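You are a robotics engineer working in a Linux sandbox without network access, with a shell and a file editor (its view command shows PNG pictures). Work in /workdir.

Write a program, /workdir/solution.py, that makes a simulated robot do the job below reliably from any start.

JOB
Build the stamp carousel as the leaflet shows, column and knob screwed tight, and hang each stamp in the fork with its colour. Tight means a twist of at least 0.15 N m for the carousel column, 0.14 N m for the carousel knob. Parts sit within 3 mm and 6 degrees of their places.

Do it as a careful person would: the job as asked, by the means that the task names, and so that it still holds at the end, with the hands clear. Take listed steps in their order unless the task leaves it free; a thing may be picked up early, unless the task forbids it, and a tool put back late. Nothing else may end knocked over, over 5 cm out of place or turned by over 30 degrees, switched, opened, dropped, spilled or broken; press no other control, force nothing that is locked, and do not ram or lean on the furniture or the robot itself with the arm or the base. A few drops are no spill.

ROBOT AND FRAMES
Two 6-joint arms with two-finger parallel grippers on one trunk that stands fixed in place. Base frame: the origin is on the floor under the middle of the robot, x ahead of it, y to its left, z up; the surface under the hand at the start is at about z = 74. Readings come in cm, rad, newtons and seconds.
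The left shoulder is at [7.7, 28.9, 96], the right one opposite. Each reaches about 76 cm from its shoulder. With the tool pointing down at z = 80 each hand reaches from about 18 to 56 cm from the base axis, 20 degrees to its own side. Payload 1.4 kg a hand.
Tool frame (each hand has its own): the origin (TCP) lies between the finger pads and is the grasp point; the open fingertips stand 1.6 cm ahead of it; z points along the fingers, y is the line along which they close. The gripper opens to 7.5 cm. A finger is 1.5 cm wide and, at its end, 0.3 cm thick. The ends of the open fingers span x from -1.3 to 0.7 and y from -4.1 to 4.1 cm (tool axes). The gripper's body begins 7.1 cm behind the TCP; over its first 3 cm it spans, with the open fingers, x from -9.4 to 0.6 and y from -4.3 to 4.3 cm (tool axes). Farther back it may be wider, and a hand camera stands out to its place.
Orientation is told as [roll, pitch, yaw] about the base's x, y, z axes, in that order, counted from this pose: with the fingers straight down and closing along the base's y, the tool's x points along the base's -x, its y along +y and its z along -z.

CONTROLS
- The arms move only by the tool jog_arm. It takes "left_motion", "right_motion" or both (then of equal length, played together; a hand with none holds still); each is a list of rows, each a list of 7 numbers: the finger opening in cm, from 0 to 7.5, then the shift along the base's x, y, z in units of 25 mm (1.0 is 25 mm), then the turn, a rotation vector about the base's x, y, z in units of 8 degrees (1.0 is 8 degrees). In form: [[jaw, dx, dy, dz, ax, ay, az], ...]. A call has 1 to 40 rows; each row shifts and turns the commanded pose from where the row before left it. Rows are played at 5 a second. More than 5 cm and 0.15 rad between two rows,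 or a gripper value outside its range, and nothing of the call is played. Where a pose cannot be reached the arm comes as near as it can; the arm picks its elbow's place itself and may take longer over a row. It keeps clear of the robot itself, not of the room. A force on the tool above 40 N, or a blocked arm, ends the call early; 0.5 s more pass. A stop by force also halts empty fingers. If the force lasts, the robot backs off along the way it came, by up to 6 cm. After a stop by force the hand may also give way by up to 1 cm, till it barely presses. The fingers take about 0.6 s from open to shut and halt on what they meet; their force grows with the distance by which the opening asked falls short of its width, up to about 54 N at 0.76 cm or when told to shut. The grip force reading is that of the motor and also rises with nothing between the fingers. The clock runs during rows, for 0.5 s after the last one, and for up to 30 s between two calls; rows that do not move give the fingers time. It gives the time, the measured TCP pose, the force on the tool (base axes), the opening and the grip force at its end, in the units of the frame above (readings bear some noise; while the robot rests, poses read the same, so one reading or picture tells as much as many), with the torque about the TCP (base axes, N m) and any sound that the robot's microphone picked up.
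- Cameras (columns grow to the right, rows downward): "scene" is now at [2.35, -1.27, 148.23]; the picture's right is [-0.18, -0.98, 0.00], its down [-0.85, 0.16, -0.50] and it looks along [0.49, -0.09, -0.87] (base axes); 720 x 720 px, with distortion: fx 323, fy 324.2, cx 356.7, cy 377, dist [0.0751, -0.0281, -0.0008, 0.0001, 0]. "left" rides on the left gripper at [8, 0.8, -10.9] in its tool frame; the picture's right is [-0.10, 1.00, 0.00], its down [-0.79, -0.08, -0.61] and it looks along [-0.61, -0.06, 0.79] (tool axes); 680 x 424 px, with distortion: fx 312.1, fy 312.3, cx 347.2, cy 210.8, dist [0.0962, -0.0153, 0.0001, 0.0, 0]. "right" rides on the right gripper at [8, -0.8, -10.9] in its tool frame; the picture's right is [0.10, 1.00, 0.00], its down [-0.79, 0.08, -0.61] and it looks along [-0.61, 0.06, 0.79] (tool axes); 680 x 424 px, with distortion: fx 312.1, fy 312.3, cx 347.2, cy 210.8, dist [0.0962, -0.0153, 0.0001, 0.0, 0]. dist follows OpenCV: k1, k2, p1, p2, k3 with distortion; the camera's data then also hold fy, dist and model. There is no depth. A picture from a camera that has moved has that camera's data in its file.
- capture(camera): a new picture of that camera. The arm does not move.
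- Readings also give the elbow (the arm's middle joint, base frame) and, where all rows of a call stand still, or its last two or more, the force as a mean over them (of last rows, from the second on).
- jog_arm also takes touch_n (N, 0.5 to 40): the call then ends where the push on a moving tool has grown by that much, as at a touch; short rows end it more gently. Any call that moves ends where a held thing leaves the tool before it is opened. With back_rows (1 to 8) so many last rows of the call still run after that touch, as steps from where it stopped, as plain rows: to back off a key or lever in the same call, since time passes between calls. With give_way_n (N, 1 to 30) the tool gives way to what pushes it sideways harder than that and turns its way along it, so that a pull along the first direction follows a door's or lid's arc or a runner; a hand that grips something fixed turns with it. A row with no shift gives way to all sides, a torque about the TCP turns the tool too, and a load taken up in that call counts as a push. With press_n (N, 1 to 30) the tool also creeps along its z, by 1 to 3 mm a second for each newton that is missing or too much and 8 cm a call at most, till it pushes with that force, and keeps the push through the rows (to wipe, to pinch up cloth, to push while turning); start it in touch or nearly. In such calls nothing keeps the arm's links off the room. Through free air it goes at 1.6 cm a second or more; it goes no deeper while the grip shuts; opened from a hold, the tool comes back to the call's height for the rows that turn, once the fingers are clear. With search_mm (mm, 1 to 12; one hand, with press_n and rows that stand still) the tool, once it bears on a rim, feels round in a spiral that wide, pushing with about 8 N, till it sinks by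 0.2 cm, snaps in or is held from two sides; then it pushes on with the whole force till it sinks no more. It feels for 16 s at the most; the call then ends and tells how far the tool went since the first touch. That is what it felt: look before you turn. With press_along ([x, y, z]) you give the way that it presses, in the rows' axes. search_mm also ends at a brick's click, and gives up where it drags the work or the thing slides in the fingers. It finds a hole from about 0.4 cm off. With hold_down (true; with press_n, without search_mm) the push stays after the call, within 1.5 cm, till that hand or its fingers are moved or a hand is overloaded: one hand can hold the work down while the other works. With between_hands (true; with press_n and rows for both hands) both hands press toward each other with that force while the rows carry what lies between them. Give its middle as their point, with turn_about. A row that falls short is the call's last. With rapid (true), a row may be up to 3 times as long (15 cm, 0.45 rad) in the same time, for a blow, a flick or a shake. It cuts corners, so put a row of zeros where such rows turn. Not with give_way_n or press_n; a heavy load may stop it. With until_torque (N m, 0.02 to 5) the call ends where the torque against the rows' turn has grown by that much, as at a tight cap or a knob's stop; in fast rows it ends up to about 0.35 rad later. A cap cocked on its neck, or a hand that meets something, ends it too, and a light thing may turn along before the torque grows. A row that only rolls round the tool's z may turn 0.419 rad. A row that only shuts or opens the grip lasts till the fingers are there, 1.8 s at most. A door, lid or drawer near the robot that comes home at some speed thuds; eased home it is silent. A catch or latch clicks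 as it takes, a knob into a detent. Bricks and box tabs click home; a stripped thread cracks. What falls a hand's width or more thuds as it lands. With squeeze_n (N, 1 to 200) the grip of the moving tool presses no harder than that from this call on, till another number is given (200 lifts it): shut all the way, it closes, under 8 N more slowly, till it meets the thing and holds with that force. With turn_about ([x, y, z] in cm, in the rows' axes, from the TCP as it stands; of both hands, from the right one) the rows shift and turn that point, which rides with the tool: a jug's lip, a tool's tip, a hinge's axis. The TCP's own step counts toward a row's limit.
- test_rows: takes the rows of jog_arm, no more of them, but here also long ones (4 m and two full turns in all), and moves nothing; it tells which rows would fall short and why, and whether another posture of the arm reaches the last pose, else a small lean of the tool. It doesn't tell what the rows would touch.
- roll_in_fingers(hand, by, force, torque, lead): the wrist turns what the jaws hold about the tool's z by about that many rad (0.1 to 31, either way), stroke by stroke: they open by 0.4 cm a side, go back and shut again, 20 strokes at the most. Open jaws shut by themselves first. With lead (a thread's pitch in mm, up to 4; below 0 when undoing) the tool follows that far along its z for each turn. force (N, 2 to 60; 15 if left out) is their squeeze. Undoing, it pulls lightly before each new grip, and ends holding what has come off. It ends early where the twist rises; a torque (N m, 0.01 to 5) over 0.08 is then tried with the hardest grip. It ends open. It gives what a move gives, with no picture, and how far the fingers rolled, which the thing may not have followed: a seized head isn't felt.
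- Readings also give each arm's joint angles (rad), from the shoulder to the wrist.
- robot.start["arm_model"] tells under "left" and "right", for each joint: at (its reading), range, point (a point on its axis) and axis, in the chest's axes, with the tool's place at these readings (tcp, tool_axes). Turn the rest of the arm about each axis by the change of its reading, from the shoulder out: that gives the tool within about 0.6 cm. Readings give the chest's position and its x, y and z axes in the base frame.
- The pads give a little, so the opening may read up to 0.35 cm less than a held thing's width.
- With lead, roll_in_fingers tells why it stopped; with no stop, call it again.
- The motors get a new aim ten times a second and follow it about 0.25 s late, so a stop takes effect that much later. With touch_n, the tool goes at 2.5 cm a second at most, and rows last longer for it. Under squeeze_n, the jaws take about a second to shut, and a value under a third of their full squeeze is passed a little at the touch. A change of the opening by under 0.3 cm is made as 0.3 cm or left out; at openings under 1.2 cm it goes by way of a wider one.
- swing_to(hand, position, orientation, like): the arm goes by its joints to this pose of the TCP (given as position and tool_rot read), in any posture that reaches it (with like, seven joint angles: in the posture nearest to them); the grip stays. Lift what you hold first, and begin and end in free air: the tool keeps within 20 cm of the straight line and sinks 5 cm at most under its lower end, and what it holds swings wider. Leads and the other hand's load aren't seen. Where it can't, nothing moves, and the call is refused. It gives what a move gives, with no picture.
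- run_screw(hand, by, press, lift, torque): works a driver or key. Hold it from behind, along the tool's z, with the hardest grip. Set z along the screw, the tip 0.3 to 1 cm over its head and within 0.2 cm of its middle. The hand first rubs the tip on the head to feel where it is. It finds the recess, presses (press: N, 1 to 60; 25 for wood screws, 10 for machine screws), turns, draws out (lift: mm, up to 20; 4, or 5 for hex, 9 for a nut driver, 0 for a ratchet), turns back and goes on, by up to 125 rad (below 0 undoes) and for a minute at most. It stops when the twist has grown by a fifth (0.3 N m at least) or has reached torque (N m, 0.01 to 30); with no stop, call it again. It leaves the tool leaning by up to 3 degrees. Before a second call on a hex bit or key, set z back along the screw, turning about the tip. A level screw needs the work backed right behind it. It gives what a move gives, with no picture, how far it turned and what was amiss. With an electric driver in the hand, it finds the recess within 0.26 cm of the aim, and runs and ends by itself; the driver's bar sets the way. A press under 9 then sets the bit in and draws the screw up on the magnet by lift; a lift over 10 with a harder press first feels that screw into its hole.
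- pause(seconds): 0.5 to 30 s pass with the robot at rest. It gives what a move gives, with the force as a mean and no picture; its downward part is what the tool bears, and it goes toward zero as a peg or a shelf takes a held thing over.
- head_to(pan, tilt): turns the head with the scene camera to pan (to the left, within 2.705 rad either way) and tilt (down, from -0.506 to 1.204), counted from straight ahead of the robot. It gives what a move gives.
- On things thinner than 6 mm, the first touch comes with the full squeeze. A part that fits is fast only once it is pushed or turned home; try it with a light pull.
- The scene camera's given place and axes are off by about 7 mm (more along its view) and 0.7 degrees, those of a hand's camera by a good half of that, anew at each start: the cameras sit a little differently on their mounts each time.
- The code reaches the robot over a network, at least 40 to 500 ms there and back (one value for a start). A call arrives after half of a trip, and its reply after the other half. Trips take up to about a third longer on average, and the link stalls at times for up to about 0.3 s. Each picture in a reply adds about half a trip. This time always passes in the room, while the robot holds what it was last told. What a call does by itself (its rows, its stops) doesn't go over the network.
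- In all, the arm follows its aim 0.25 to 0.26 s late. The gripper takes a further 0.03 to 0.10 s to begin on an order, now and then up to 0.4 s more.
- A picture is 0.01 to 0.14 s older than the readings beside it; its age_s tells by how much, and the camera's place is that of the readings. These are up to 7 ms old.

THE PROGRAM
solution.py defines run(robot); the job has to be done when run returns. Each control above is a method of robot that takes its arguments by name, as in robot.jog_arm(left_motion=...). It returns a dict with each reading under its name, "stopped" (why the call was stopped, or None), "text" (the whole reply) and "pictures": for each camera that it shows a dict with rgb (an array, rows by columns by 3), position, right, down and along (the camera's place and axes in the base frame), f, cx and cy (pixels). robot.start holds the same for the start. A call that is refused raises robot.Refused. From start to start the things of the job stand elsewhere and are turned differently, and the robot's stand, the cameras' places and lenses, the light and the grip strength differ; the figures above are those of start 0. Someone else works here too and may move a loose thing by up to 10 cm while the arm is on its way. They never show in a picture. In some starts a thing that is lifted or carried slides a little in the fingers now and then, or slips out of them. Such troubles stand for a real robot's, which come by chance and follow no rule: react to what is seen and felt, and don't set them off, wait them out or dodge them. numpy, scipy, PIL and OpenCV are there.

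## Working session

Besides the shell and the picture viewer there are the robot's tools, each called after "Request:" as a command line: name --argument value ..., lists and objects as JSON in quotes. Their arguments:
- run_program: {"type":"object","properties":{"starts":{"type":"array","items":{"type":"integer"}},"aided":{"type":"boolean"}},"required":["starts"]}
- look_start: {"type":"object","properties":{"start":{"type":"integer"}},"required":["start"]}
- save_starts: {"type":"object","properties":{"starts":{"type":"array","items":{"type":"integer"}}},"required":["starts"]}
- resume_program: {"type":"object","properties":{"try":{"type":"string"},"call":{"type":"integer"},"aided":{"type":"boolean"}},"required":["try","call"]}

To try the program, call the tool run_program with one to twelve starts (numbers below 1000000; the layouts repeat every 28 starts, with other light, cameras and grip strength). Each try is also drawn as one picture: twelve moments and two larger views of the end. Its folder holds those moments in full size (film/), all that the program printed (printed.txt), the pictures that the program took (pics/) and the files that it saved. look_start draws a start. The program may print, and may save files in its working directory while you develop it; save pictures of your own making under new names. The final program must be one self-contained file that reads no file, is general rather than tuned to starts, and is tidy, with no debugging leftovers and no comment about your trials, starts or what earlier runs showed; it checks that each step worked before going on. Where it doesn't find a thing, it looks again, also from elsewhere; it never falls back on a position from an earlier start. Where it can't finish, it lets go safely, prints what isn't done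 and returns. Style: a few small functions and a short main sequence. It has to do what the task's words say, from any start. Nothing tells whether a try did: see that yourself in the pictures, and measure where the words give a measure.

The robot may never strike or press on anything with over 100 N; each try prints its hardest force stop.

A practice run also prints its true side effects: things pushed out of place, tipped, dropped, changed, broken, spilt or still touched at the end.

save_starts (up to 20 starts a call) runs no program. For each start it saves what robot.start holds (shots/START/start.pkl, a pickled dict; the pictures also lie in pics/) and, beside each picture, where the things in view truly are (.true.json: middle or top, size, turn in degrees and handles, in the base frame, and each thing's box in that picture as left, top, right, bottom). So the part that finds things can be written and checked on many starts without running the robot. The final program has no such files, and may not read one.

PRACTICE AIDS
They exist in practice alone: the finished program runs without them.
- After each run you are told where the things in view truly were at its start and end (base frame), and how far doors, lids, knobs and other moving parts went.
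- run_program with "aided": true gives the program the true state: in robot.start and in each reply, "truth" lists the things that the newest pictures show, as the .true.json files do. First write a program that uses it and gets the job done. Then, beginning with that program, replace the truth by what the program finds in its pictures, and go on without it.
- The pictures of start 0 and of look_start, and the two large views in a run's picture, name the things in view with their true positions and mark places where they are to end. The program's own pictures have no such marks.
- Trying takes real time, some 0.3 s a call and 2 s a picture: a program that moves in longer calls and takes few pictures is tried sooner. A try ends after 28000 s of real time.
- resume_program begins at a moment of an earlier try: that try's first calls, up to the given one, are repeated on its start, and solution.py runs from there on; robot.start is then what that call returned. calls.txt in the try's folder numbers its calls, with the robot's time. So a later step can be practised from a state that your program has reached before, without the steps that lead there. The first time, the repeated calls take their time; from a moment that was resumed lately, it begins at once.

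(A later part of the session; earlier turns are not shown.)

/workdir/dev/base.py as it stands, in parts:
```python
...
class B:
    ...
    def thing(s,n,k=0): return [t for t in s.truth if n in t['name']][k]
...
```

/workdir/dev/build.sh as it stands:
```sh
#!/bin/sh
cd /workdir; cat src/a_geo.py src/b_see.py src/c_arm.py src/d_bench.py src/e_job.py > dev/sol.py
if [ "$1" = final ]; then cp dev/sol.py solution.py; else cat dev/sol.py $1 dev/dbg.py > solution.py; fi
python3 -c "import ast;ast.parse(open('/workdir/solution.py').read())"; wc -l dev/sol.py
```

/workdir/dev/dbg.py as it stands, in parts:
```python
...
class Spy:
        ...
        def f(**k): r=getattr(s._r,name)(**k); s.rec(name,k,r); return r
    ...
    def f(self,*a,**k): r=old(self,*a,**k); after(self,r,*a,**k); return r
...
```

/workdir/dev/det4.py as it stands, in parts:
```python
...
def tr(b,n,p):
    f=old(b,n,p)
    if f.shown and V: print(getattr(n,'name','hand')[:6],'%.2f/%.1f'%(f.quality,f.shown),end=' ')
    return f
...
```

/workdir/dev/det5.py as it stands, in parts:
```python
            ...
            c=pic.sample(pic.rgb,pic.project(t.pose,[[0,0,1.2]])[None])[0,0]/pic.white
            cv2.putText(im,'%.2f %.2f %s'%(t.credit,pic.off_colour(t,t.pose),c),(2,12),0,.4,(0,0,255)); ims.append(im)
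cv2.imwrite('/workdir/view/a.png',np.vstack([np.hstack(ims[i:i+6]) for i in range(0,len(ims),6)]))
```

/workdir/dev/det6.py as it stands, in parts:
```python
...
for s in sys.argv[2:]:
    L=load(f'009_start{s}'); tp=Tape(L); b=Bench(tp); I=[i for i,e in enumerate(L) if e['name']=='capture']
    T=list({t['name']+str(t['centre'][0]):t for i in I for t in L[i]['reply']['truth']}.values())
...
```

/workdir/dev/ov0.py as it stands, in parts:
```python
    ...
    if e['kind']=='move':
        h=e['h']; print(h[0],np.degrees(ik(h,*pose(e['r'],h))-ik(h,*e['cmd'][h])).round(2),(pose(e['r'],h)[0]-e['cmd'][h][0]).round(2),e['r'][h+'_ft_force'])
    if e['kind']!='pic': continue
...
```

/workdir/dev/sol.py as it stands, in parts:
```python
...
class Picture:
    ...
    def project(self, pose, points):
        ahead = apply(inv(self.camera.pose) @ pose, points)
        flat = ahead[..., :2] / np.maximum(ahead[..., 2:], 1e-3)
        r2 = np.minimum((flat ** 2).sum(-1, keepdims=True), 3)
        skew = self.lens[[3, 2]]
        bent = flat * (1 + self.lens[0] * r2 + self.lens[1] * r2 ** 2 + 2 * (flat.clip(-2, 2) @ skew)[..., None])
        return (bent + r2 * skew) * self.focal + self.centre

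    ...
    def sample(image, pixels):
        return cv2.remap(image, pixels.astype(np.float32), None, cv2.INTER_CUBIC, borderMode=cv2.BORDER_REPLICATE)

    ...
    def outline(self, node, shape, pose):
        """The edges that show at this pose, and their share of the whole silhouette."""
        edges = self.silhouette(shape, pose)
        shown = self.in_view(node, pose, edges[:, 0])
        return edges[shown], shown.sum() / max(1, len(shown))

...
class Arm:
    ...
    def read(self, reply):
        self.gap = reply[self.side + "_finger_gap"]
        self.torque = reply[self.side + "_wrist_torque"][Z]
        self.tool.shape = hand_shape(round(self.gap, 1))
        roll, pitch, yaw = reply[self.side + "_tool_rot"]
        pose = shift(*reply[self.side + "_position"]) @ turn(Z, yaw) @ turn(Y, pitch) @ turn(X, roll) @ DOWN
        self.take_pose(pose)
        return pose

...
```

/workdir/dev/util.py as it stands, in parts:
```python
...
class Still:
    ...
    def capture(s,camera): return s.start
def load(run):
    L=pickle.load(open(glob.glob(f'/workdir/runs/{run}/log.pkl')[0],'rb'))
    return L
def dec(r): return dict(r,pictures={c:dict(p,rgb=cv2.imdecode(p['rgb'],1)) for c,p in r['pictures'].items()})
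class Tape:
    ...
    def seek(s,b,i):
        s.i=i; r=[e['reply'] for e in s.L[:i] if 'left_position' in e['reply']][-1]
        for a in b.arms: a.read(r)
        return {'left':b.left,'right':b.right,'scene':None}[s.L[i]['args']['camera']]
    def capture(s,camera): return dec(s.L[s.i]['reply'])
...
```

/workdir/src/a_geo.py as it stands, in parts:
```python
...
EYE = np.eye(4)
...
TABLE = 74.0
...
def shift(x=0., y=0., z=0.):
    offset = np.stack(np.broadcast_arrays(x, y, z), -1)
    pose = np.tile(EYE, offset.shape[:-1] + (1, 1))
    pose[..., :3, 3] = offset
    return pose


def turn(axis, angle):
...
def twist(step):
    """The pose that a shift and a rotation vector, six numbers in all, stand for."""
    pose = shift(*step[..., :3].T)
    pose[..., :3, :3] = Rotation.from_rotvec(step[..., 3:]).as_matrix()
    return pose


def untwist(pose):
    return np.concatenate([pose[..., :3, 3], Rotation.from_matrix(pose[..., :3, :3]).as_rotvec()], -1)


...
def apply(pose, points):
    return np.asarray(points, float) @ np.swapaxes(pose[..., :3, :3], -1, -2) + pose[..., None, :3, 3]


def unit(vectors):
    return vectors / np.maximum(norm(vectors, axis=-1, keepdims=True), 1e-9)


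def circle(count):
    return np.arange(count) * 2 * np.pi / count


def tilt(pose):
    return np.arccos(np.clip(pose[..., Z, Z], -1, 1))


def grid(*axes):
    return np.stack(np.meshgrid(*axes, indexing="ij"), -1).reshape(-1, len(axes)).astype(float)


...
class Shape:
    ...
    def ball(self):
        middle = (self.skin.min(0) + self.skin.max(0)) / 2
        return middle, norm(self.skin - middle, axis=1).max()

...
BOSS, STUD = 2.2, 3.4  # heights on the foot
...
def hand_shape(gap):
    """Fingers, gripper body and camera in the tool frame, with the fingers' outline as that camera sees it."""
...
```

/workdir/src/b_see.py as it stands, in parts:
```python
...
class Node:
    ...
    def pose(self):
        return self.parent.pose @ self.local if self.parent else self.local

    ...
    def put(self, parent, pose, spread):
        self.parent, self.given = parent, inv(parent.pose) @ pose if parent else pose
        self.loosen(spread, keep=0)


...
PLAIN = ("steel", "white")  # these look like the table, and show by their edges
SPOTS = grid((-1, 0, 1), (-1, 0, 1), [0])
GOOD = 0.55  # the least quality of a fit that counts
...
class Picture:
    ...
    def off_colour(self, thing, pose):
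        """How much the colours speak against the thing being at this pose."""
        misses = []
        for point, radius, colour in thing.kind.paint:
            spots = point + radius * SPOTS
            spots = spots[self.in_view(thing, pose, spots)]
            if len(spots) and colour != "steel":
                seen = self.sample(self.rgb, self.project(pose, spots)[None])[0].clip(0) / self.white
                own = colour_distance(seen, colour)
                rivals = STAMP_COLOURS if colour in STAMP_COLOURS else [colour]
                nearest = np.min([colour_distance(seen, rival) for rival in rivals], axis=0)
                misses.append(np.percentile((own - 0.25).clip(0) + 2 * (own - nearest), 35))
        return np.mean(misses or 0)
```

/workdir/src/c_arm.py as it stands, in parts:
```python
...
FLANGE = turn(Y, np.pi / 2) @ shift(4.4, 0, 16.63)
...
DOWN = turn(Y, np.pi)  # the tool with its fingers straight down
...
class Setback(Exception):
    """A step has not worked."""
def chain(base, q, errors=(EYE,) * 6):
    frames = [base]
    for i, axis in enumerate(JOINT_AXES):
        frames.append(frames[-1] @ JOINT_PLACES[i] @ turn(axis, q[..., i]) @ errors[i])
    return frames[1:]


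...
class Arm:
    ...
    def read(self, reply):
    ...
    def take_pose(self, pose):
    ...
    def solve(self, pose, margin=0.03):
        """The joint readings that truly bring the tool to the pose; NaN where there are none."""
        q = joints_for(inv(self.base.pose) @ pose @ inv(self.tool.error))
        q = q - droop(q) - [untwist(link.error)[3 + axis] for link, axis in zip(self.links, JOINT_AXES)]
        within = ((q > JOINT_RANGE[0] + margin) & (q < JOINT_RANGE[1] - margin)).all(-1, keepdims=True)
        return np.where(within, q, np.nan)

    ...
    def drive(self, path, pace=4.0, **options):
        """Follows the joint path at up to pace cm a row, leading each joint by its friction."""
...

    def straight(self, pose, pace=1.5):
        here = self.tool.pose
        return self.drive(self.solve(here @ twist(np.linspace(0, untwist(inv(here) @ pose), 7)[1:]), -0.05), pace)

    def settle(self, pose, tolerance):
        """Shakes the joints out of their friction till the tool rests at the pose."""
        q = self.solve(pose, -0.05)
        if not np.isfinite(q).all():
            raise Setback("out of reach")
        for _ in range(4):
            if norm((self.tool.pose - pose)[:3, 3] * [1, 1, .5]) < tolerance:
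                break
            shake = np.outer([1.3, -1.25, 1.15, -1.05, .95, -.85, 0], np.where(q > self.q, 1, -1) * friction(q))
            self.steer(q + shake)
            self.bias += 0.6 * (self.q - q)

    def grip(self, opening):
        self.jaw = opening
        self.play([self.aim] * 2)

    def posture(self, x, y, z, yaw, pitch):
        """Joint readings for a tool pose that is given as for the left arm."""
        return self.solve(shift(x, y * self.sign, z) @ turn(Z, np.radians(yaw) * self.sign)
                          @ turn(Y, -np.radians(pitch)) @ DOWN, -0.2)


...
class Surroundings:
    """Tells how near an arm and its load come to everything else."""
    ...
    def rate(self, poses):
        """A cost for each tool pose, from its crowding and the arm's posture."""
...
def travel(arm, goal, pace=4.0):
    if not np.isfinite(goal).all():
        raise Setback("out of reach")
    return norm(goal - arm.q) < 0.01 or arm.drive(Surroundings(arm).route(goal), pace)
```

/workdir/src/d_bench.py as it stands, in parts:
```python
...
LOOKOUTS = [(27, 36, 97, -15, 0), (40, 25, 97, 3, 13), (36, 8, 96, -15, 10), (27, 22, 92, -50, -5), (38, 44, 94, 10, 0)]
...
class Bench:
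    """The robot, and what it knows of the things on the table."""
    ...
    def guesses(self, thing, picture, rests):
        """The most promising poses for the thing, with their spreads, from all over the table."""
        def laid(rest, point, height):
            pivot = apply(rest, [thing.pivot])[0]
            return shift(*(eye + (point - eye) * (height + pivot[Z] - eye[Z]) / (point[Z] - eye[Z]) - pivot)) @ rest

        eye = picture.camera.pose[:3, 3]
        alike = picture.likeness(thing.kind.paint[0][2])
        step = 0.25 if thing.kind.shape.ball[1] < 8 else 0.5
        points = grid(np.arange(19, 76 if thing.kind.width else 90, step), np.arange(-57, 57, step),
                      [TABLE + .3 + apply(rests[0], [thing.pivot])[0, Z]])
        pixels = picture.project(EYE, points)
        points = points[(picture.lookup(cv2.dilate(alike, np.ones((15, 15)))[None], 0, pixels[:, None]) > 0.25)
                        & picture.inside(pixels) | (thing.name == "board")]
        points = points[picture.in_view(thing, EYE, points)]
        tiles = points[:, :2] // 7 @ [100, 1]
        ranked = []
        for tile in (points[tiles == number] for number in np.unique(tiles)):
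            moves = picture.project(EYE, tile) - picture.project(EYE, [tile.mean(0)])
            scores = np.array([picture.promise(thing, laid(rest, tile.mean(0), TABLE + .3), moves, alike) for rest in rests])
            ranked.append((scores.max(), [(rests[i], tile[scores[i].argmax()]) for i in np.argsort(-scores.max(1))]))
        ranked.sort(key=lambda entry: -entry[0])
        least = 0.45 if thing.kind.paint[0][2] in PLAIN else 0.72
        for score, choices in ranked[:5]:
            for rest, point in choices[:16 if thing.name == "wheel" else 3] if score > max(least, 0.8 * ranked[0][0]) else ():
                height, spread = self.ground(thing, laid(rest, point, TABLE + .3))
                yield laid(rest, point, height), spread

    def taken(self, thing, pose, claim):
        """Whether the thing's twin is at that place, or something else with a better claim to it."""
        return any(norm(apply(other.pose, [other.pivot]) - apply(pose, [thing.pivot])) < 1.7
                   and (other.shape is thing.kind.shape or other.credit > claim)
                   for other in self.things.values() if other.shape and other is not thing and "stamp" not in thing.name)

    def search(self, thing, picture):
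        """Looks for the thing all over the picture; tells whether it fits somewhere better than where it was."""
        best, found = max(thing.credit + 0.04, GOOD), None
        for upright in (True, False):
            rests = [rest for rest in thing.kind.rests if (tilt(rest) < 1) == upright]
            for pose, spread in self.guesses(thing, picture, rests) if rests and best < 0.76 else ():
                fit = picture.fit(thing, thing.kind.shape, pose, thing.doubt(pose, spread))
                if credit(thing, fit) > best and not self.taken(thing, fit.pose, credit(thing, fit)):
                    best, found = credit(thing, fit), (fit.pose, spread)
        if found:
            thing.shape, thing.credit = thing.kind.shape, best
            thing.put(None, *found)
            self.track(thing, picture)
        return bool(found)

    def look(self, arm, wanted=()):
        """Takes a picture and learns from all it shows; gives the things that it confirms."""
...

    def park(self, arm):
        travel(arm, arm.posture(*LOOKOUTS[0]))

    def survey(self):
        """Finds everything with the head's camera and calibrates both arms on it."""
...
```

View /workdir/view/a.png

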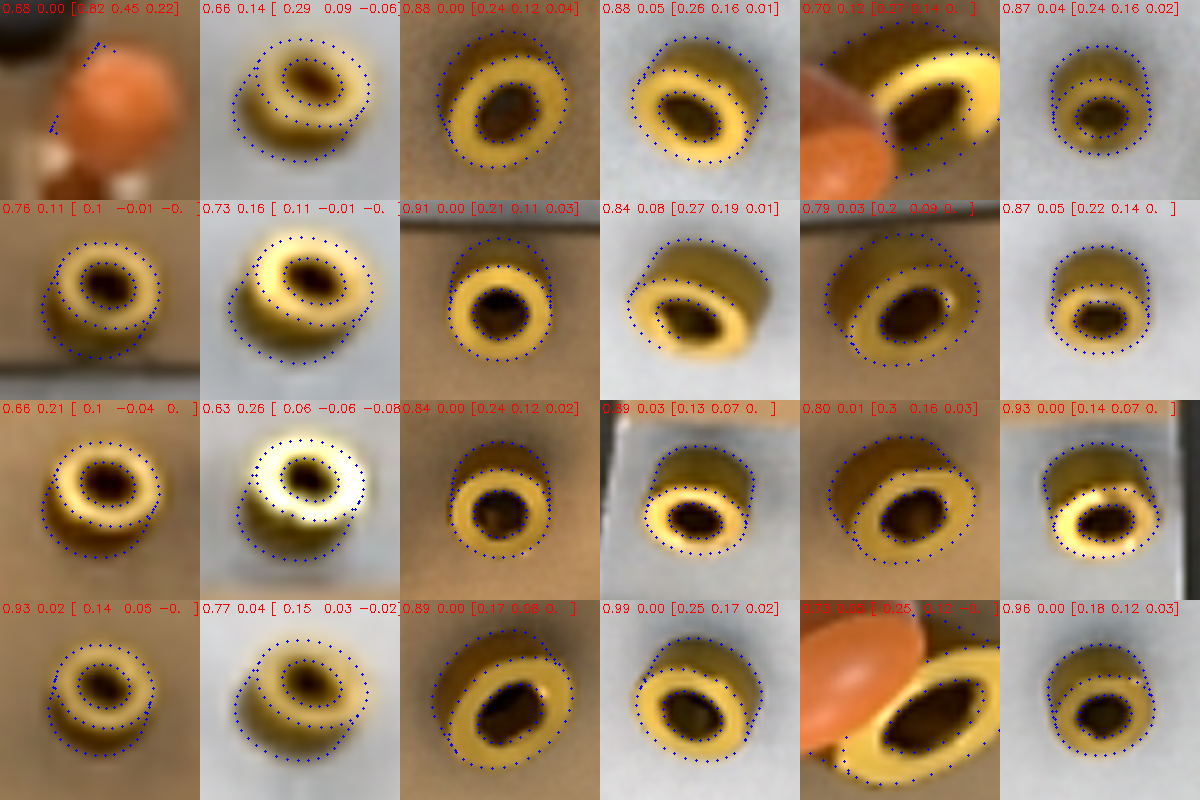

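```bash
cd /workdir/dev; cat > det7.py <<'E'
from util import *
ims=[]
for s in (1,3,10,4):
    L=load(f'009_start{s}'); tp=Tape(L); b=Bench(tp); I=[i for i,e in enumerate(L) if e['name']=='capture']
    oc=Picture.off_colour; Picture.off_colour=lambda *a:0; sol.GOOD=.4
    for j in (0,7,8):
        arm=tp.seek(b,I[j]); seen=b.look(arm,[t for t in b.things.values() if t.name in('foot','board','wheel')]); pic=b.capture(arm)
        t=b.things['foot']
        if not t.shape: ims.append(np.zeros((300,300,3),np.uint8)); continue
        u=pic.project(t.pose,[[0,0,.6]])[0]; k=300/(17*pic.focal[0]/norm((t.pose-pic.camera.pose)[:3,3])); M=np.array([[k,0,150-u[0]*k],[0,k,150-u[1]*k]])
        im=(cv2.warpAffine(pic.rgb/pic.white*.8,M,(300,300),flags=cv2.INTER_CUBIC)[:,:,::-1].clip(0,1)**.7*255).astype(np.uint8).copy()
        for v in pic.project(t.pose,pic.outline(t,t.shape,t.pose)[0][:,0]): cv2.circle(im,tuple((M@[*v,1]).round().astype(int).tolist()),0,(0,255,0),-1)
        c=pic.sample(pic.rgb,pic.project(t.pose,[[3,0,1.2]])[None])[0,0]/pic.white
        cv2.putText(im,'%.2f %.2f %s'%(t.credit,oc(pic,t,t.pose),c),(2,12),0,.4,(0,0,255)); ims.append(im)
    Picture.off_colour=oc
cv2.imwrite('/workdir/view/a.png',np.hstack([np.vstack(ims[i:i+3]) for i in range(0,len(ims),3)]))
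E
python3 det7.py
```

```text
(no output)
```

View /workdir/view/a.png

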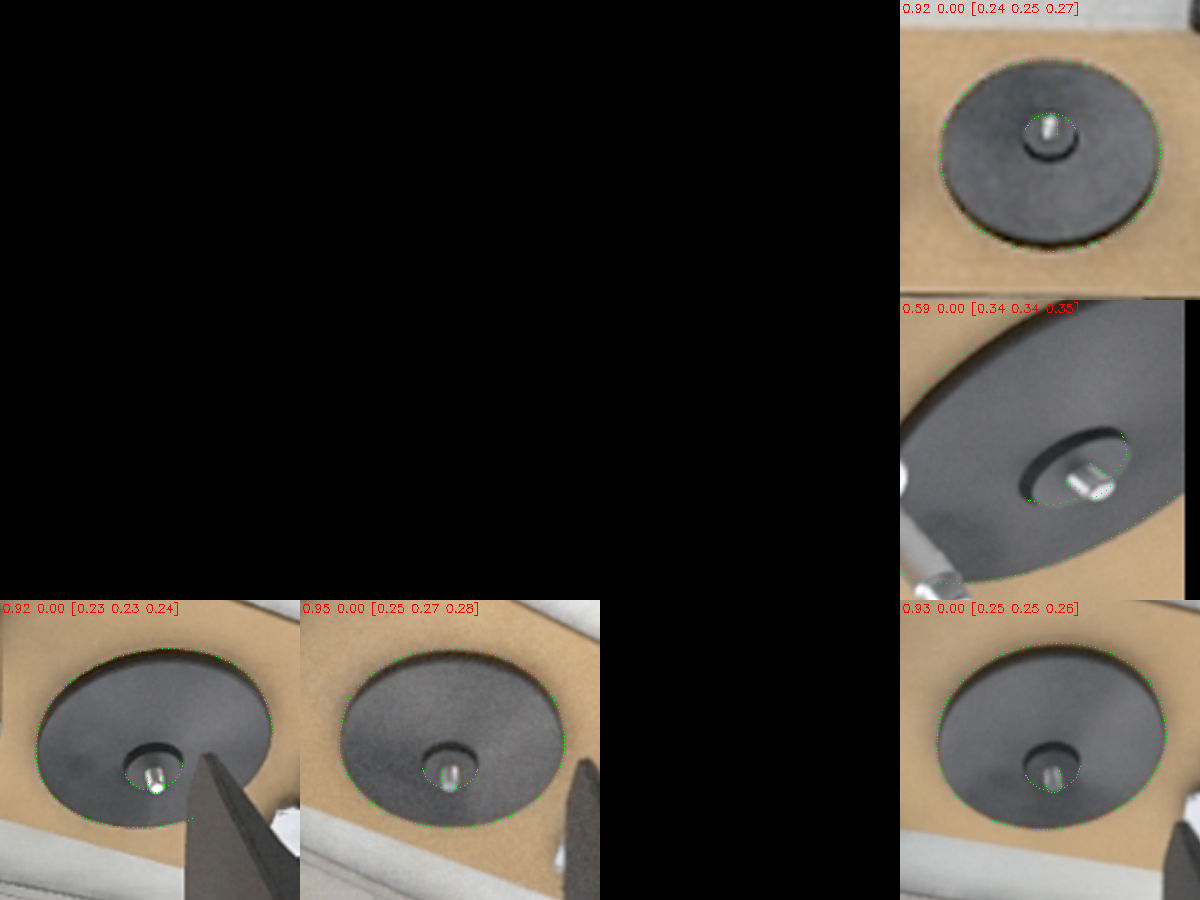

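```bash
cd /workdir; python3 - <<'E'
p='src/d_bench.py'; s=open(p).read()
a=s.index("    def taken("); b=s.index("    def search(")
s=s[:a]+'''    def taken(self, thing, pose, claim):
        """Whether the thing's twin is at that place, or another part with a better claim to it."""
        return any(norm(apply(other.pose, [other.pivot]) - apply(pose, [thing.pivot])) < 1.7
                   and (other.kind.paint == thing.kind.paint or other.credit > claim + 0.1)
                   for other in self.things.values() if other.shape and other.kind.width and other is not thing)

'''+s[b:]
s=s.replace("""            for rest, point in choices[:16 if thing.name == "wheel" else 3] if score > max(least, 0.8 * ranked[0][0]) else ():
                height""","""            for rest, point in (3 * choices)[:16 if thing.name == "wheel" else 3] if score > max(least, 0.8 * ranked[0][0]) else ():
                height""")
s=s.replace("least = 0.45 if thing.kind.paint[0][2] in PLAIN else 0.72","least = 0.45 if thing.kind.paint[0][2] in PLAIN else 0.65")
open(p,'w').write(s)
p='src/b_see.py'; s=open(p).read()
s=s.replace("""                misses.append(np.percentile((own - 0.25).clip(0) + 2 * (own - nearest), 35))""","""                misses.append(np.percentile((own - (.55 if colour in GLOSSY else .25)).clip(0) + 2 * (own - nearest), 35))""")
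s=s.replace("SPOTS = grid","GLOSSY = (\"brass\", \"shadow\")\nSPOTS = grid")
open(p,'w').write(s)
E
cat > src/e_job.py <<'E'
# ---------------------------------------------------------------- picking up and setting down

LEANS = np.radians(np.arange(-135, 136, 5))
SPINS = turn(Z, circle(36))
BACK = shift(z=-4.5)  # from a grasp to where the hand waits before it

# ways: the poses that the thing is to pass through, a row for each choice; every: which of the spins it may have;
# lean: how far the fingers may lean from its axis.
Goal = namedtuple("Goal", "ways every lean", defaults=(1, np.pi))
Plan = namedtuple("Plan", "cost arm grasp goal")


def opening_for(thing):
    return thing.kind.width + 2.4


def grasps(thing):
    """Tool poses in the thing's frame, by lean and spin."""
    height = thing.kind.floor + 0.6 * (abs(np.cos(LEANS)) + abs(np.sin(LEANS)))
    return SPINS @ (shift(z=height) @ turn(Y, -LEANS) @ DOWN @ shift(.1, 0, -1))[:, None]


def plan_for(arm, thing, goal):
    """The best grasp with which this arm can both take the thing and bring it to the goal."""
    around, choices = Surroundings(arm, opening_for(thing)), grasps(thing)[abs(LEANS) <= goal.lean]
    there = thing.pose @ choices
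    cost = around.rate(np.array([there, there @ BACK, shift(z=3) @ there])).sum(0)
    able = np.isfinite(cost).any(1)
    if not able.any():
        return Plan(np.inf, arm, None, goal)
    choices = choices[able]
    ends = around.rate(goal.ways[:, :, None, None] @ choices).mean(1).min(0).reshape(len(choices), -1, goal.every)
    cost = cost[able] + 3 * np.tile(ends.min(1), ends.shape[1]) + 8 * (1 + choices[..., Z, Z])
    return Plan(cost.min(), arm, choices.reshape(-1, 4, 4)[cost.argmin()], goal)


def plan_pick(bench, thing, goal):
    """A plan for the goal, or else for a stop on the table from which the thing can be gripped better."""
    def stop(arm, rests):
        spot = bench.free_spot(thing, (30, 24 * arm.sign), 7)
        return Goal((spot @ np.array(rests))[:, None], 9 if len(rests) > 1 else 1)

    fallen = [rest for rest in thing.kind.rests if 1 < tilt(rest) < 2][::2]
    plans = []
    for toll, rests in ((0, None), (40, [EYE]), (80, fallen)):
        if rests != [] and all(plan.cost > toll for plan in plans):
            plans += [plan._replace(cost=plan.cost + toll) for plan in
                      (plan_for(arm, thing, stop(arm, rests) if rests else goal) for arm in bench.arms)]
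    best = min(plans, key=lambda plan: plan.cost)
    if best.cost == np.inf:
        raise Setback("no hand can get at it")
    return best


def pick(bench, thing, goal):
    """Lifts the thing; gives the plan that its grasp was chosen for."""
    for _ in range(5):
        plan, before = plan_pick(bench, thing, goal), thing.pose
        arm = plan.arm
        bench.park(bench.other(arm))
        arm.grip(opening_for(thing))
        travel(arm, arm.solve(before @ plan.grasp @ BACK))
        if thing not in bench.look(arm, [thing]):
            bench.hunt(thing)
        elif norm(untwist(inv(before) @ thing.pose) * [1, 1, 1, 5, 5, 5]) < 1.5:
            break
    else:
        raise Setback("it can't be made out from close by")
    arm.straight(thing.pose @ plan.grasp @ shift(z=-2.2), thing.pose @ plan.grasp)
    bench.look(arm)
    arm.settle(thing.pose @ plan.grasp, .12)
    take(arm, thing)
    arm.straight(shift(z=3) @ arm.tool.pose)
    bench.look(arm)
    return plan


def take(arm, thing):
    """Shuts the fingers, which draw the thing's axis into the plane between them."""
    arm.grip(0)
    if not -.45 < arm.gap - thing.kind.width < .25:
        raise Setback("the fingers missed it")
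    held = inv(arm.tool.pose) @ thing.pose
    held = shift(z=1) @ twist(np.r_[0, 0, 0, np.cross(held[:3, Z], unit(held[:3, Z] * [1, 0, 1]))]) @ shift(z=-1) @ held
    thing.put(arm.tool, arm.tool.pose @ shift(y=-held[Y, 3]) @ held, (.1, .03, .08, .01, .02, .03))


def best_way(arm, thing, goal):
    """The goal's way and spin that suit the grasp best."""
    ways = (goal.ways[:, None] @ SPINS[::goal.every, None]).reshape(-1, *goal.ways.shape[1:])
    cost = Surroundings(arm, opening_for(thing)).rate(ways @ inv(thing.local)).sum(1)
    if cost.min() == np.inf:
        raise Setback("it sits badly in the fingers")
    return ways[cost.argmin()]


def let_go(arm, thing, support, pose, spread):
    arm.grip(opening_for(thing))
    thing.put(support, pose, spread)
    arm.straight(arm.tool.pose @ BACK)


def set_down(bench, arm, thing, goal):
    place = best_way(arm, thing, goal)[-1]
    travel(arm, arm.solve(shift(z=2.5) @ place @ inv(thing.local)))
    bench.look(arm)
    arm.settle(shift(z=1) @ place @ inv(thing.local), .2)
    arm.straight(shift(z=-.2) @ place @ inv(thing.local), pace=.4)
    let_go(arm, thing, None, place, (.4, .4, .02, .003, .003, .1))
    bench.look(arm, [thing])


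def fetch(bench, thing, goal):
    """Gives the arm that holds the thing in a way that suits the goal."""
    for _ in range(4):
        plan = pick(bench, thing, goal)
        if plan.goal is goal:
            return plan.arm
        set_down(bench, plan.arm, thing, plan.goal)
    raise Setback("no grasp suits its place")


def set_foot(bench, foot):
    goal = Goal(bench.free_spot(foot, (30, -3), 12)[None, None])
    set_down(bench, fetch(bench, foot, goal), foot, goal)


def run(robot):
    bench = Bench(robot)
    bench.survey()
    set_foot(bench, bench.things["foot"])
E
python3 - <<'E'
p='/workdir/src/d_bench.py'; s=open(p).read()
s=s.replace('''    def park(self, arm):''','''    def other(self, arm):
        return self.right if arm is self.left else self.left

    def free_spot(self, thing, wish, room):
        """A place on the table near the wished one with so much room around it."""
        clutter = np.vstack([apply(other.pose, other.shape.skin)[:, :2] for other in self.things.values()
                             if other.shape and other is not thing])
        spots = grid(np.arange(27, 42), np.arange(-40, 41))
        cost = norm(spots - wish, axis=1) + 2 * (room - cKDTree(clutter).query(spots)[0]).clip(0) ** 2
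        return shift(*spots[cost.argmin()], TABLE)

    def hunt(self, thing):
        """Looks for the thing from one place after the other."""
        thing.shape, thing.parent, thing.credit = None, None, 0
        for lookout in LOOKOUTS:
            for arm in self.arms:
                self.park(self.other(arm))
                travel(arm, arm.posture(*lookout))
                for eye in (None, arm):
                    if thing in self.look(eye, [thing]):
                        return
        raise Setback("it is nowhere to be seen")

    def park(self, arm):''')
open(p,'w').write(s)
p='/workdir/src/c_arm.py'; s=open(p).read()
a=s.index("    def straight("); b=s.index("    def settle(")
s=s[:a]+'''    def straight(self, *poses, pace=1.5):
        path = [a @ twist(np.linspace(0, untwist(inv(a) @ b), 7)[1:]) for a, b in zip((self.tool.pose,) + poses, poses)]
        return self.drive(self.solve(np.vstack(path), -0.05), pace)

'''+s[b:]
open(p,'w').write(s)
E
cat > dev/x2.py <<'E'
def run(robot):
    bench = Bench(robot); T=bench.things; foot,col=T['foot'],T['column']
    bench.survey()
    set_foot(bench, foot)
    goal=Goal((foot.pose@shift(z=[STUD+2,BOSS]))[None],1,0)
    arm=fetch(bench,col,goal)
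    way=best_way(arm,col,goal)
    travel(arm,arm.solve(way[0]@inv(col.local)))
    bench.look(arm); o=bench.other(arm)
    travel(o,o.posture(34,19,90,-100,40)); bench.look(o); bench.look(None)
E
sh dev/build.sh dev/x2.py; cd dev; cat > pl.py <<'E'
from util import *
for s in sys.argv[1:]:
    L=load(f'009_start{s}'); tp=Tape(L); b=Bench(tp); I=[i for i,e in enumerate(L) if e['name']=='capture']
    for j in (0,2,7): b.look(tp.seek(b,I[j]),[t for t in b.things.values() if j==0 or t.kind.width or not t.shape])
    for a in b.arms: a.take_pose(chain(a.base.given,a.posture(*LOOKOUTS[0]))[-1]@FLANGE)
    T=b.things; spot=b.free_spot(T['foot'],(30,-3),12); print('start',s,spot[:3,3], b.left.posture(34,19,90,-100,40))
    G={'foot':Goal(spot[None,None]),'column':Goal((spot@shift(z=[5,2.2]))[None],1,0),'first collar':Goal((spot@shift(z=[17,10]))[None]),'second collar':Goal((spot@shift(z=[17,13.5]))[None]),'wheel':Goal((spot@shift(z=[17,11.3]))[None]),'knob':Goal((spot@shift(z=[17,14.8]))[None],1,0)}
    for n,t in T.items():
        if not t.kind.width or not t.shape: continue
        sg=np.sign(t.pose[1,3]); g=G.get(n) or Goal((spot@shift(0,[sg*10,sg*6.5],7))[None],9)
        t0=time.time()
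        try:
            p=plan_pick(b,t,g); print('  ',n,t.pose[:2,3],round(np.degrees(tilt(t.pose))),p.arm.side,'%.1f'%p.cost,'lean %.0f'%(180-np.degrees(tilt(p.grasp))),p.goal is g,np.degrees(p.arm.solve(t.pose@p.grasp)).round(),'%.1fs'%(time.time()-t0))
        except Setback as e: print('  ',n,t.pose[:3,3],t.pose[:3,2],e)
E
python3 pl.py 1 2 3 10
```

```text
1068 dev/sol.py
start 1 [30. -3. 74.] [-0.13  0.14  0.47  0.96 -0.71  1.65]
   foot [50.85  6.11] 0 left 1.6 lean 15 True [-28.  56. -24.  41.  -2.   5.] 2.9s
   wheel [50.88 23.11] 0 left 2.3 lean 15 True [-9. 45. -1. 29.  2. -7.] 2.5s
   red stamp [32.68 29.19] 0 left 0.4 lean 0 True [-4. 20. 35. 33. -1. 18.] 1.1s
   orange stamp [ 42.61 -20.08] 0 right 0.4 lean 5 True [ 16.  36.   6.  41.   1. -16.] 1.1s
   yellow stamp [32.59 17.92] 0 left 0.2 lean 5 True [-25.  21.  33.  29.  -1.   5.] 1.3s
   green stamp [33.94 35.73] 0 left 0.5 lean 0 True [ 15.  23.  30.  35.  -1. -22.] 1.0s
   teal stamp [54.79 45.43] 16 left 1.0 lean 10 True [ 25.  59. -33.  50. -20.  16.] 0.8s
   blue stamp [ 63.01 -28.66] 93 right 99.1 lean 130 False [ -0.  74. -50.  35.  24. -34.] 0.7s
   purple stamp [ 46.31 -26.91] 0 right 0.4 lean 5 True [  6.  41.  -2.  45.   1. -15.] 1.1s
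   pink stamp [ 57.04 -18.15] 0 right 1.0 lean 20 True [ 13.  54. -26.  41.   5. -16.] 1.1s
   knob [ 60.64 -11.77] 16 right 51.6 lean 40 False [ 17.  68. -42.  37.   7.  -2.] 0.7s
   column [46.84 -5.38] 0 right 3.2 lean 0 True [ 36.  58. -36.  67.  -1. -64.] 0.1s
   first collar [ 45.92 -13.53] 0 right 1.4 lean 15 True [23. 43.  6. 25. -1.  2.] 1.4s
   second collar [ 51.68 -38.15] 0 right 1.7 lean 15 True [-10.  50.  -5.  29.  -1.   1.] 0.6s
start 2 [30. -3. 74.] [-0.16  0.08  0.53  0.91 -0.7   1.58]
   foot [57.05 -3.38] 0 right 2.0 lean 25 True [ 27.  62. -34.  38.   2.   1.] 1.6s
   wheel [56.95 13.63] 0 left 2.4 lean 15 True [-19.  61. -32.  43.   0.  -0.] 1.8s
   red stamp [36.1  13.89] 0 left 0.2 lean 5 True [-30.  28.  22.  32.   1.  -5.] 1.2s
   orange stamp [ 48.9  -21.91] 0 right 0.6 lean 15 True [ 9. 38.  4. 34.  2. -1.] 0.9s
   yellow stamp [58.95 26.17] 0 left 0.9 lean 15 True [ -5.  57. -33.  49.  -6.  23.] 1.1s
   green stamp [35.31 30.76] 0 left 0.3 lean 5 True [-0. 18. 36. 27. -0.  8.] 0.9s
   teal stamp [59.22 33.6 ] 0 left 1.0 lean 15 True [  3.  58. -34.  49.   6. -23.] 0.9s
   blue stamp [ 67.1  -34.05] 13 right 4.7 lean 50 True [ -6.  64. -39.  29.   8.  -3.] 0.3s
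   purple stamp [ 49.4  -37.93] 1 right 0.6 lean 5 True [-13.  49. -17.  54.  -0.  21.] 0.8s
   pink stamp [ 65.93 -18.69] 1 right 2.0 lean 35 True [  9.  61. -34.  29.   6.  -6.] 0.5s
   knob [ 57.48 -35.62] 0 right 6.6 lean 0 True [ -3.  70. -45.  66.   1. -81.] 0.0s
   column [ 53.14 -14.89] 0 right 4.2 lean 0 True [ 22.  56. -33.  68.   1. -81.] 0.0s
   first collar [ 48.37 -27.02] 0 right 2.0 lean 5 True [-0. 48. -3. 43. -3. 54.] 0.9s
   second collar [ 66.34 -27.88] 67 right 96.6 lean 95 False [  2.  77. -57.  44.  -8.  20.] 0.9s
start 3 [30. -3. 74.] [-0.13  0.13  0.48  0.96 -0.7   1.62]
   foot [51.33  1.08] 0 left 1.7 lean 20 True [-33.  58. -27.  37.   1.  -3.] 2.7s
   wheel [51.25 18.09] 0 left 2.3 lean 15 True [-15.  47.  -5.  31.  -1.   5.] 2.6s
   red stamp [43.99 35.1 ] 0 left 0.4 lean 5 True [  9.  36.   7.  40.   1. -18.] 1.0s
   orange stamp [ 43.12 -21.71] 0 right 0.3 lean 5 True [13. 36.  8. 40.  1. -3.] 1.3s
   yellow stamp [50.18 34.21] 0 left 0.4 lean 5 True [  6.  48. -15.  50.   1.  -8.] 1.3s
   green stamp [29.03 19.78] 0 left 0.5 lean 0 True [-28.  17.  39.  32.   0.  20.] 1.2s
   teal stamp [54.64 37.05] 0 left 0.7 lean 10 True [  9.  55. -28.  51.   2. -13.] 1.0s
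   blue stamp [ 63.22 -29.07] 93 right 98.6 lean 130 False [  1.  70. -41.  28. -20.  36.] 0.7s
   purple stamp [ 46.99 -27.72] 0 right 0.5 lean 5 True [ 2. 42. -3. 45. -0. 15.] 1.4s
   pink stamp [ 57.44 -34.8 ] 0 right 1.0 lean 15 True [ -6.  57. -31.  49.   7. -19.] 0.9s
   knob [ 48.86 -21.27] 0 right 2.6 lean 0 True [ 12.  57. -19.  52.   1.  -1.] 0.1s
   column [ 47.46 -10.39] 0 right 1.5 lean 0 True [ 28.  55. -31.  65.   0. -27.] 0.1s
   first collar [ 55.16 -40.66] 0 right 2.2 lean 20 True [-13.  53. -10.  26.   1.   5.] 0.7s
   second collar [ 44.37 -16.19] 0 right 3.2 lean 30 True [ 14.  33.  27.   7.  23. -38.] 1.6s
start 10 [30. -3. 74.] [-0.12  0.25  0.35  1.08 -0.71  1.63]
   foot [54.85 -4.05] 0 right 2.0 lean 25 True [ 27.  62. -34.  37.   3.  -5.] 1.6s
   wheel [55.08 12.98] 0 left 2.5 lean 20 True [-18.  62. -32.  44.  -2.   2.] 1.6s
   red stamp [43.63 26.55] 94 right 9.2 lean 50 True [ 60.  68. -33.  12. -17.  32.] 0.6s
   orange stamp [ 50.03 -20.77] 0 right 1.8 lean 30 True [  8.  35.  11.  17.  15. -27.] 1.1s
   yellow stamp [58.24 25.21] 0 left 1.2 lean 20 True [ -4.  62. -39.  51.  -5.  11.] 1.0s
   green stamp [50.8  25.56] 0 left 0.7 lean 10 True [ -6.  53. -22.  54.  -3.  15.] 1.4s
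   teal stamp [57.41 30.98] 0 left 1.2 lean 20 True [  2.  59. -34.  49.  -7.  17.] 0.8s
   blue stamp [ 66.65 -18.62  75.53] [ 0.98  0.19 -0.06] no hand can get at it
   purple stamp [ 49.93 -37.02] 0 right 0.7 lean 10 True [-10.  49. -16.  47.  -3.  18.] 0.8s
   pink stamp [ 53.89 -31.88] 0 right 0.7 lean 15 True [ -2.  52. -22.  45.  -4.  14.] 1.0s
   knob [ 66.76 -30.93] 0 right 51.5 lean 35 False [  1.  74. -47.  31. -12.  18.] 0.4s
   column [ 50.68 -15.49] 0 right 3.8 lean 0 True [ 12.  57. -34.  67.   0.  77.] 0.0s
   first collar [ 46.75 -26.15] 0 right 1.5 lean 15 True [  5.  42.   7.  27.   7. -28.] 1.1s
   second collar [ 58.45 -46.46] 0 right 2.1 lean 25 True [-17.  64. -32.  32.  -2.   3.] 0.4s
```

Request:
run_program --starts '[0,5]' --aided true

```text
start 0: the program ran to its end; ended at 22 s after 6 calls; force stops 0; side effects: none; picture: runs/010_start0/film.png
truly, at the start (base frame, cm): carousel foot middle [51.0, -9.0, 76.3], turned -90.0 degrees; brass collar middle [58.2, -30.6, 75.2], turned 89.0 degrees; brass collar middle [43.0, -31.2, 75.2], turned -101.0 degrees; red handled stamp middle [29.8, 23.0, 77.2], turned 101.0 degrees; orange handled stamp middle [46.5, -35.5, 77.8], turned -90.0 degrees; yellow handled stamp middle [53.9, 27.2, 77.8], turned -16.0 degrees; green handled stamp middle [46.5, 20.5, 77.8], turned -90.0 degrees; teal handled stamp middle [48.6, 25.1, 77.8], turned -5.0 degrees; blue handled stamp middle [59.8, -43.7, 77.8], turned 57.0 degrees; purple handled stamp middle [42.2, -42.0, 77.8], turned 134.0 degrees; pink handled stamp middle [65.0, -39.9, 77.2], turned 7.0 degrees; carousel wheel middle [51.0, 8.0, 76.5], turned -90.0 degrees; carousel column middle [47.0, -20.5, 81.4],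 turned -90.0 degrees; carousel knob middle [55.3, -21.8, 75.6], turned 11.0 degrees; stamp board middle [51.0, -9.0, 75.2], turned -90.0 degrees
truly, at the end (base frame, cm): carousel foot middle [51.0, -9.0, 76.3], turned -90.0 degrees; brass collar middle [58.2, -30.6, 75.2], turned 89.0 degrees; brass collar middle [43.0, -31.2, 75.2], turned -101.0 degrees; red handled stamp middle [29.8, 23.0, 77.2], turned 101.0 degrees; orange handled stamp middle [46.5, -35.5, 77.8], turned -90.0 degrees; yellow handled stamp middle [53.9, 27.2, 77.8], turned -16.0 degrees; green handled stamp middle [46.5, 20.5, 77.8], turned -90.0 degrees; teal handled stamp middle [48.6, 25.1, 77.8], turned -5.0 degrees; blue handled stamp middle [59.8, -43.7, 77.8], turned 57.0 degrees; purple handled stamp middle [42.2, -42.0, 77.8], turned 134.0 degrees; pink handled stamp middle [65.0, -39.9, 77.2], turned 7.0 degrees; carousel wheel middle [51.0, 8.0, 76.5], turned -90.0 degrees; carousel column middle [47.0, -20.5, 81.4], turned -90.0 degrees; carousel knob middle [55.3, -21.8, 75.6], turned 11.0 degrees; stamp board middle [51.0, -9.0, 75.2], turned -90.0 degrees; yellow t-shirt middle [78.3, 37.9, 77.2], its own corners (two of the hem, then the upper outer ends) [[70.4, 37.5, 74.1], [77.6, 38.3, 74.1], [83.2, 28.1, 74.1], [72.8, 45.6, 74.1]], the middle of its top edge [86.7, 35.7, 74.5], 21% lying open
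Traceback (most recent call last):
  File "solution.py", line 1122, in run
    try: _run(Spy(robot))
         ~~~~^^^^^^^^^^^^
  File "solution.py", line 1071, in run
    bench.survey()
    ~~~~~~~~~~~~^^
  File "solution.py", line 935, in survey
    self.look(arm, [thing for thing in self.things.values() if thing.kind.width or not thing.shape])
    ~~~~~~~~~^^^^^^^^^^^^^^^^^^^^^^^^^^^^^^^^^^^^^^^^^^^^^^^^^^^^^^^^^^^^^^^^^^^^^^^^^^^^^^^^^^^^^^^
  File "solution.py", line 1099, in f
    def f(self,*a,**k): r=old(self,*a,**k); after(self,r,*a,**k); return r
                          ~~~^^^^^^^^^^^^^
  File "solution.py", line 883, in look
    self.track(arm.tool, picture)
    ~~~~~~~~~~^^^^^^^^^^^^^^^^^^^
  File "solution.py", line 1099, in f
    def f(self,*a,**k): r=old(self,*a,**k); after(self,r,*a,**k); return r
                                            ~~~~~^^^^^^^^^^^^^^^
  File "solution.py", line 1102, in _track
    if fit.shown: DBG.setdefault('fits',[]).append((short(getattr(node,'name','hand')),round(float(fit.quality),2),round(float(fit.shown),1)))
                                                    ~~~~~^^^^^^^^^^^^^^^^^^^^^^^^^^^^^
  File "solution.py", line 1096, in short
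    def short(n): return {'first collar':'c1','second collar':'c2'}.get(n,n.split()[0])
                                                                          ^^^^^^^
AttributeError: 'NoneType' object has no attribute 'split'

[6 21s] real 32 cpu 11 pics 2

start 5: the program ran to its end; ended at 22 s after 6 calls; force stops 0; side effects: none; picture: runs/010_start5/film.png
truly, at the start (base frame, cm): carousel foot middle [51.0, 1.0, 76.3], turned -90.0 degrees; brass collar middle [54.2, -22.1, 75.2], turned 35.0 degrees; brass collar middle [43.4, -19.6, 75.2], turned -83.0 degrees; red handled stamp middle [46.4, 33.5, 77.8], turned -52.0 degrees; orange handled stamp middle [43.5, -23.5, 77.8], turned 0.0 degrees; yellow handled stamp middle [53.0, 30.5, 77.8], turned -90.0 degrees; green handled stamp middle [33.6, 17.9, 77.2], turned 127.0 degrees; teal handled stamp middle [52.6, 37.7, 77.8], turned -177.0 degrees; blue handled stamp middle [56.6, -38.1, 77.6], turned -40.0 degrees; purple handled stamp middle [46.4, -35.4, 77.8], turned -179.0 degrees; pink handled stamp middle [50.9, -41.4, 77.2], turned -157.0 degrees; carousel wheel middle [51.0, 18.0, 76.5], turned -90.0 degrees; carousel column middle [47.0, -10.5, 81.4], turned -90.0 degrees; carousel knob middle [60.9, -16.7, 75.4], turned 149.0 degrees; stamp board middle [51.0, 1.0, 75.2], turned -90.0 degrees; stamp carousel leaflet middle [72.1, 9.4, 87.3], turned -89.0 degrees
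truly, at the end (base frame, cm): carousel foot middle [51.0, 1.0, 76.3], turned -90.0 degrees; brass collar middle [54.2, -22.1, 75.2], turned 35.0 degrees; brass collar middle [43.4, -19.6, 75.2], turned -83.0 degrees; red handled stamp middle [46.4, 33.5, 77.8], turned -52.0 degrees; orange handled stamp middle [43.5, -23.5, 77.8], turned 0.0 degrees; yellow handled stamp middle [53.0, 30.5, 77.8], turned -90.0 degrees; green handled stamp middle [33.6, 17.9, 77.2], turned 127.0 degrees; teal handled stamp middle [52.6, 37.7, 77.8], turned -177.0 degrees; blue handled stamp middle [56.6, -38.1, 77.6], turned -40.0 degrees; purple handled stamp middle [46.4, -35.4, 77.8], turned -179.0 degrees; pink handled stamp middle [50.9, -41.4, 77.2], turned -157.0 degrees; carousel wheel middle [51.0, 18.0, 76.5], turned -90.0 degrees; carousel column middle [47.0, -10.5, 81.4], turned -90.0 degrees; carousel knob middle [60.9, -16.7, 75.4], turned 149.0 degrees; stamp board middle [51.0, 1.0, 75.2], turned -90.0 degrees; stamp carousel leaflet middle [72.1, 9.4, 87.3], turned -89.0 degrees
Traceback (most recent call last):
  File "solution.py", line 1122, in run
    try: _run(Spy(robot))
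         ~~~~^^^^^^^^^^^^
  File "solution.py", line 1071, in run
    bench.survey()
    ~~~~~~~~~~~~^^
  File "solution.py", line 935, in survey
    self.look(arm, [thing for thing in self.things.values() if thing.kind.width or not thing.shape])
    ~~~~~~~~~^^^^^^^^^^^^^^^^^^^^^^^^^^^^^^^^^^^^^^^^^^^^^^^^^^^^^^^^^^^^^^^^^^^^^^^^^^^^^^^^^^^^^^^
  File "solution.py", line 1099, in f
    def f(self,*a,**k): r=old(self,*a,**k); after(self,r,*a,**k); return r
                          ~~~^^^^^^^^^^^^^
  File "solution.py", line 883, in look
    self.track(arm.tool, picture)
    ~~~~~~~~~~^^^^^^^^^^^^^^^^^^^
  File "solution.py", line 1099, in f
    def f(self,*a,**k): r=old(self,*a,**k); after(self,r,*a,**k); return r
                                            ~~~~~^^^^^^^^^^^^^^^
  File "solution.py", line 1102, in _track
    if fit.shown: DBG.setdefault('fits',[]).append((short(getattr(node,'name','hand')),round(float(fit.quality),2),round(float(fit.shown),1)))
                                                    ~~~~~^^^^^^^^^^^^^^^^^^^^^^^^^^^^^
  File "solution.py", line 1096, in short
    def short(n): return {'first collar':'c1','second collar':'c2'}.get(n,n.split()[0])
                                                                          ^^^^^^^
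AttributeError: 'NoneType' object has no attribute 'split'

[6 21s] real 32 cpu 11 pics 2
```

```bash
cd /workdir; sed -i "s/short(getattr(node,'name','hand'))/short(node.name or 'hand')/" dev/dbg.py; sh dev/build.sh dev/x2.py
cat > dev/lg.py <<'E'
# lg.py run [from [to]] : one line per call
from util import *
L=load(sys.argv[1]); a=int(sys.argv[2]) if len(sys.argv)>2 else 0; b=int(sys.argv[3]) if len(sys.argv)>3 else len(L)
only=sys.argv[4] if len(sys.argv)>4 else ''
for i in range(len(L))[a:b]:
    e=L[i]; r=e['reply']
    if e['name']=='capture':
        if only=='m': continue
        s=''
        if 'est' in e:
            s=' '.join('%s:%s'%(f[0][:4],'%.2f/%.1f'%f[1:] if f[0]!='SEARCH' else '%s=%d'%f[1:]) for f in e['est']['fits']).replace('0.','.')
        print(i,'LOOK',e['args']['camera'],s)
    elif 'left_position' in r and only!='l':
        sd='left' if 'left_motion' in e['args'] or e['args'].get('hand')=='left' else 'right'; rows=e['args'].get(sd+'_motion',[])
        x=''
        if 'steer' in e: x=' qerr %s'%np.degrees(e['steer'][2]-e['steer'][1][-1]).round(1)
        print(i,'%.0fs'%r['time_s'],sd[0],len(rows),np.round(r[sd+'_position'],2),'gap',r[sd+'_finger_gap'],'F',np.round(r[sd+'_ft_force']).astype(int),'Tz',r[sd+'_wrist_torque'][2],x,r.get('stopped') or '',r.get('sound') or '')
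E
cat > dev/vw.py <<'E'
# vw.py run cols size idx[:thing[:span]] ... : pictures with the program's estimates drawn in
from util import *
L=load(sys.argv[1]); cols=int(sys.argv[2]); S=int(sys.argv[3]); b=Bench(Still(0)); ims=[]
for a in sys.argv[4:]:
    a=a.split(':'); e=L[int(a[0])]; c=e['args']['camera']; est=e['est']; b.head.given=est['cam']
    for arm in b.arms:
        for l in arm.links: l.shape=None
        arm.tool.parent=None; arm.tool.given=est['arms'][arm.side][1]; arm.tool.shape=hand_shape(round(est['arms'][arm.side][2],1)); arm.camera.given=inv(arm.tool.given)@est['cam']
    for n,t in b.things.items():
        t.shape=t.kind.shape if n in est['things'] else None
        if t.shape: t.given=est['things'][n][0]
    cam={'scene':b.head,'left':b.left.camera,'right':b.right.camera}[c]
    pic=Picture(dec(e['reply'])['pictures'][c],cam)
    if len(a)>1:
        t=[t for n,t in b.things.items() if a[1] in n][0]; span=float(a[2]) if len(a)>2 else 8; p=[[0,0,float(a[3])]] if len(a)>3 else [t.shape.ball[0]]
        u=pic.project(t.pose,p)[0]; k=S/(span*pic.focal[0]/norm(apply(t.pose,p)[0]-cam.pose[:3,3]))
    else: u=pic.size/2; k=S/pic.size[0]
    H=S if len(a)>1 or any(':' in x for x in sys.argv[4:]) else S*424//680
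    M=np.array([[k,0,S/2-u[0]*k],[0,k,H/2-u[1]*k]])
    im=(cv2.warpAffine(pic.rgb,M,(S,H),flags=cv2.INTER_CUBIC)[:,:,::-1].clip(0,1)**.75*255).astype(np.uint8).copy()
    for t in list(b.things.values())+([cam.parent] if cam.parent else []):
        if t.shape:
            for v in pic.project(t.pose,pic.outline(t,t.shape,t.pose)[0][:,0]): cv2.circle(im,tuple((M@[*v,1]).round().astype(int).tolist()),0 if k<2 else 1,(0,255,0) if t.name else (0,0,255),-1)
    cv2.putText(im,a[0]+' '+c,(2,12),0,.45,(0,0,255)); ims.append(im)
while len(ims)%cols: ims.append(ims[0]*0)
cv2.imwrite('/workdir/view/a.png',np.vstack([np.hstack(ims[i:i+cols]) for i in range(0,len(ims),cols)]))
E
```

```text
1068 dev/sol.py
```

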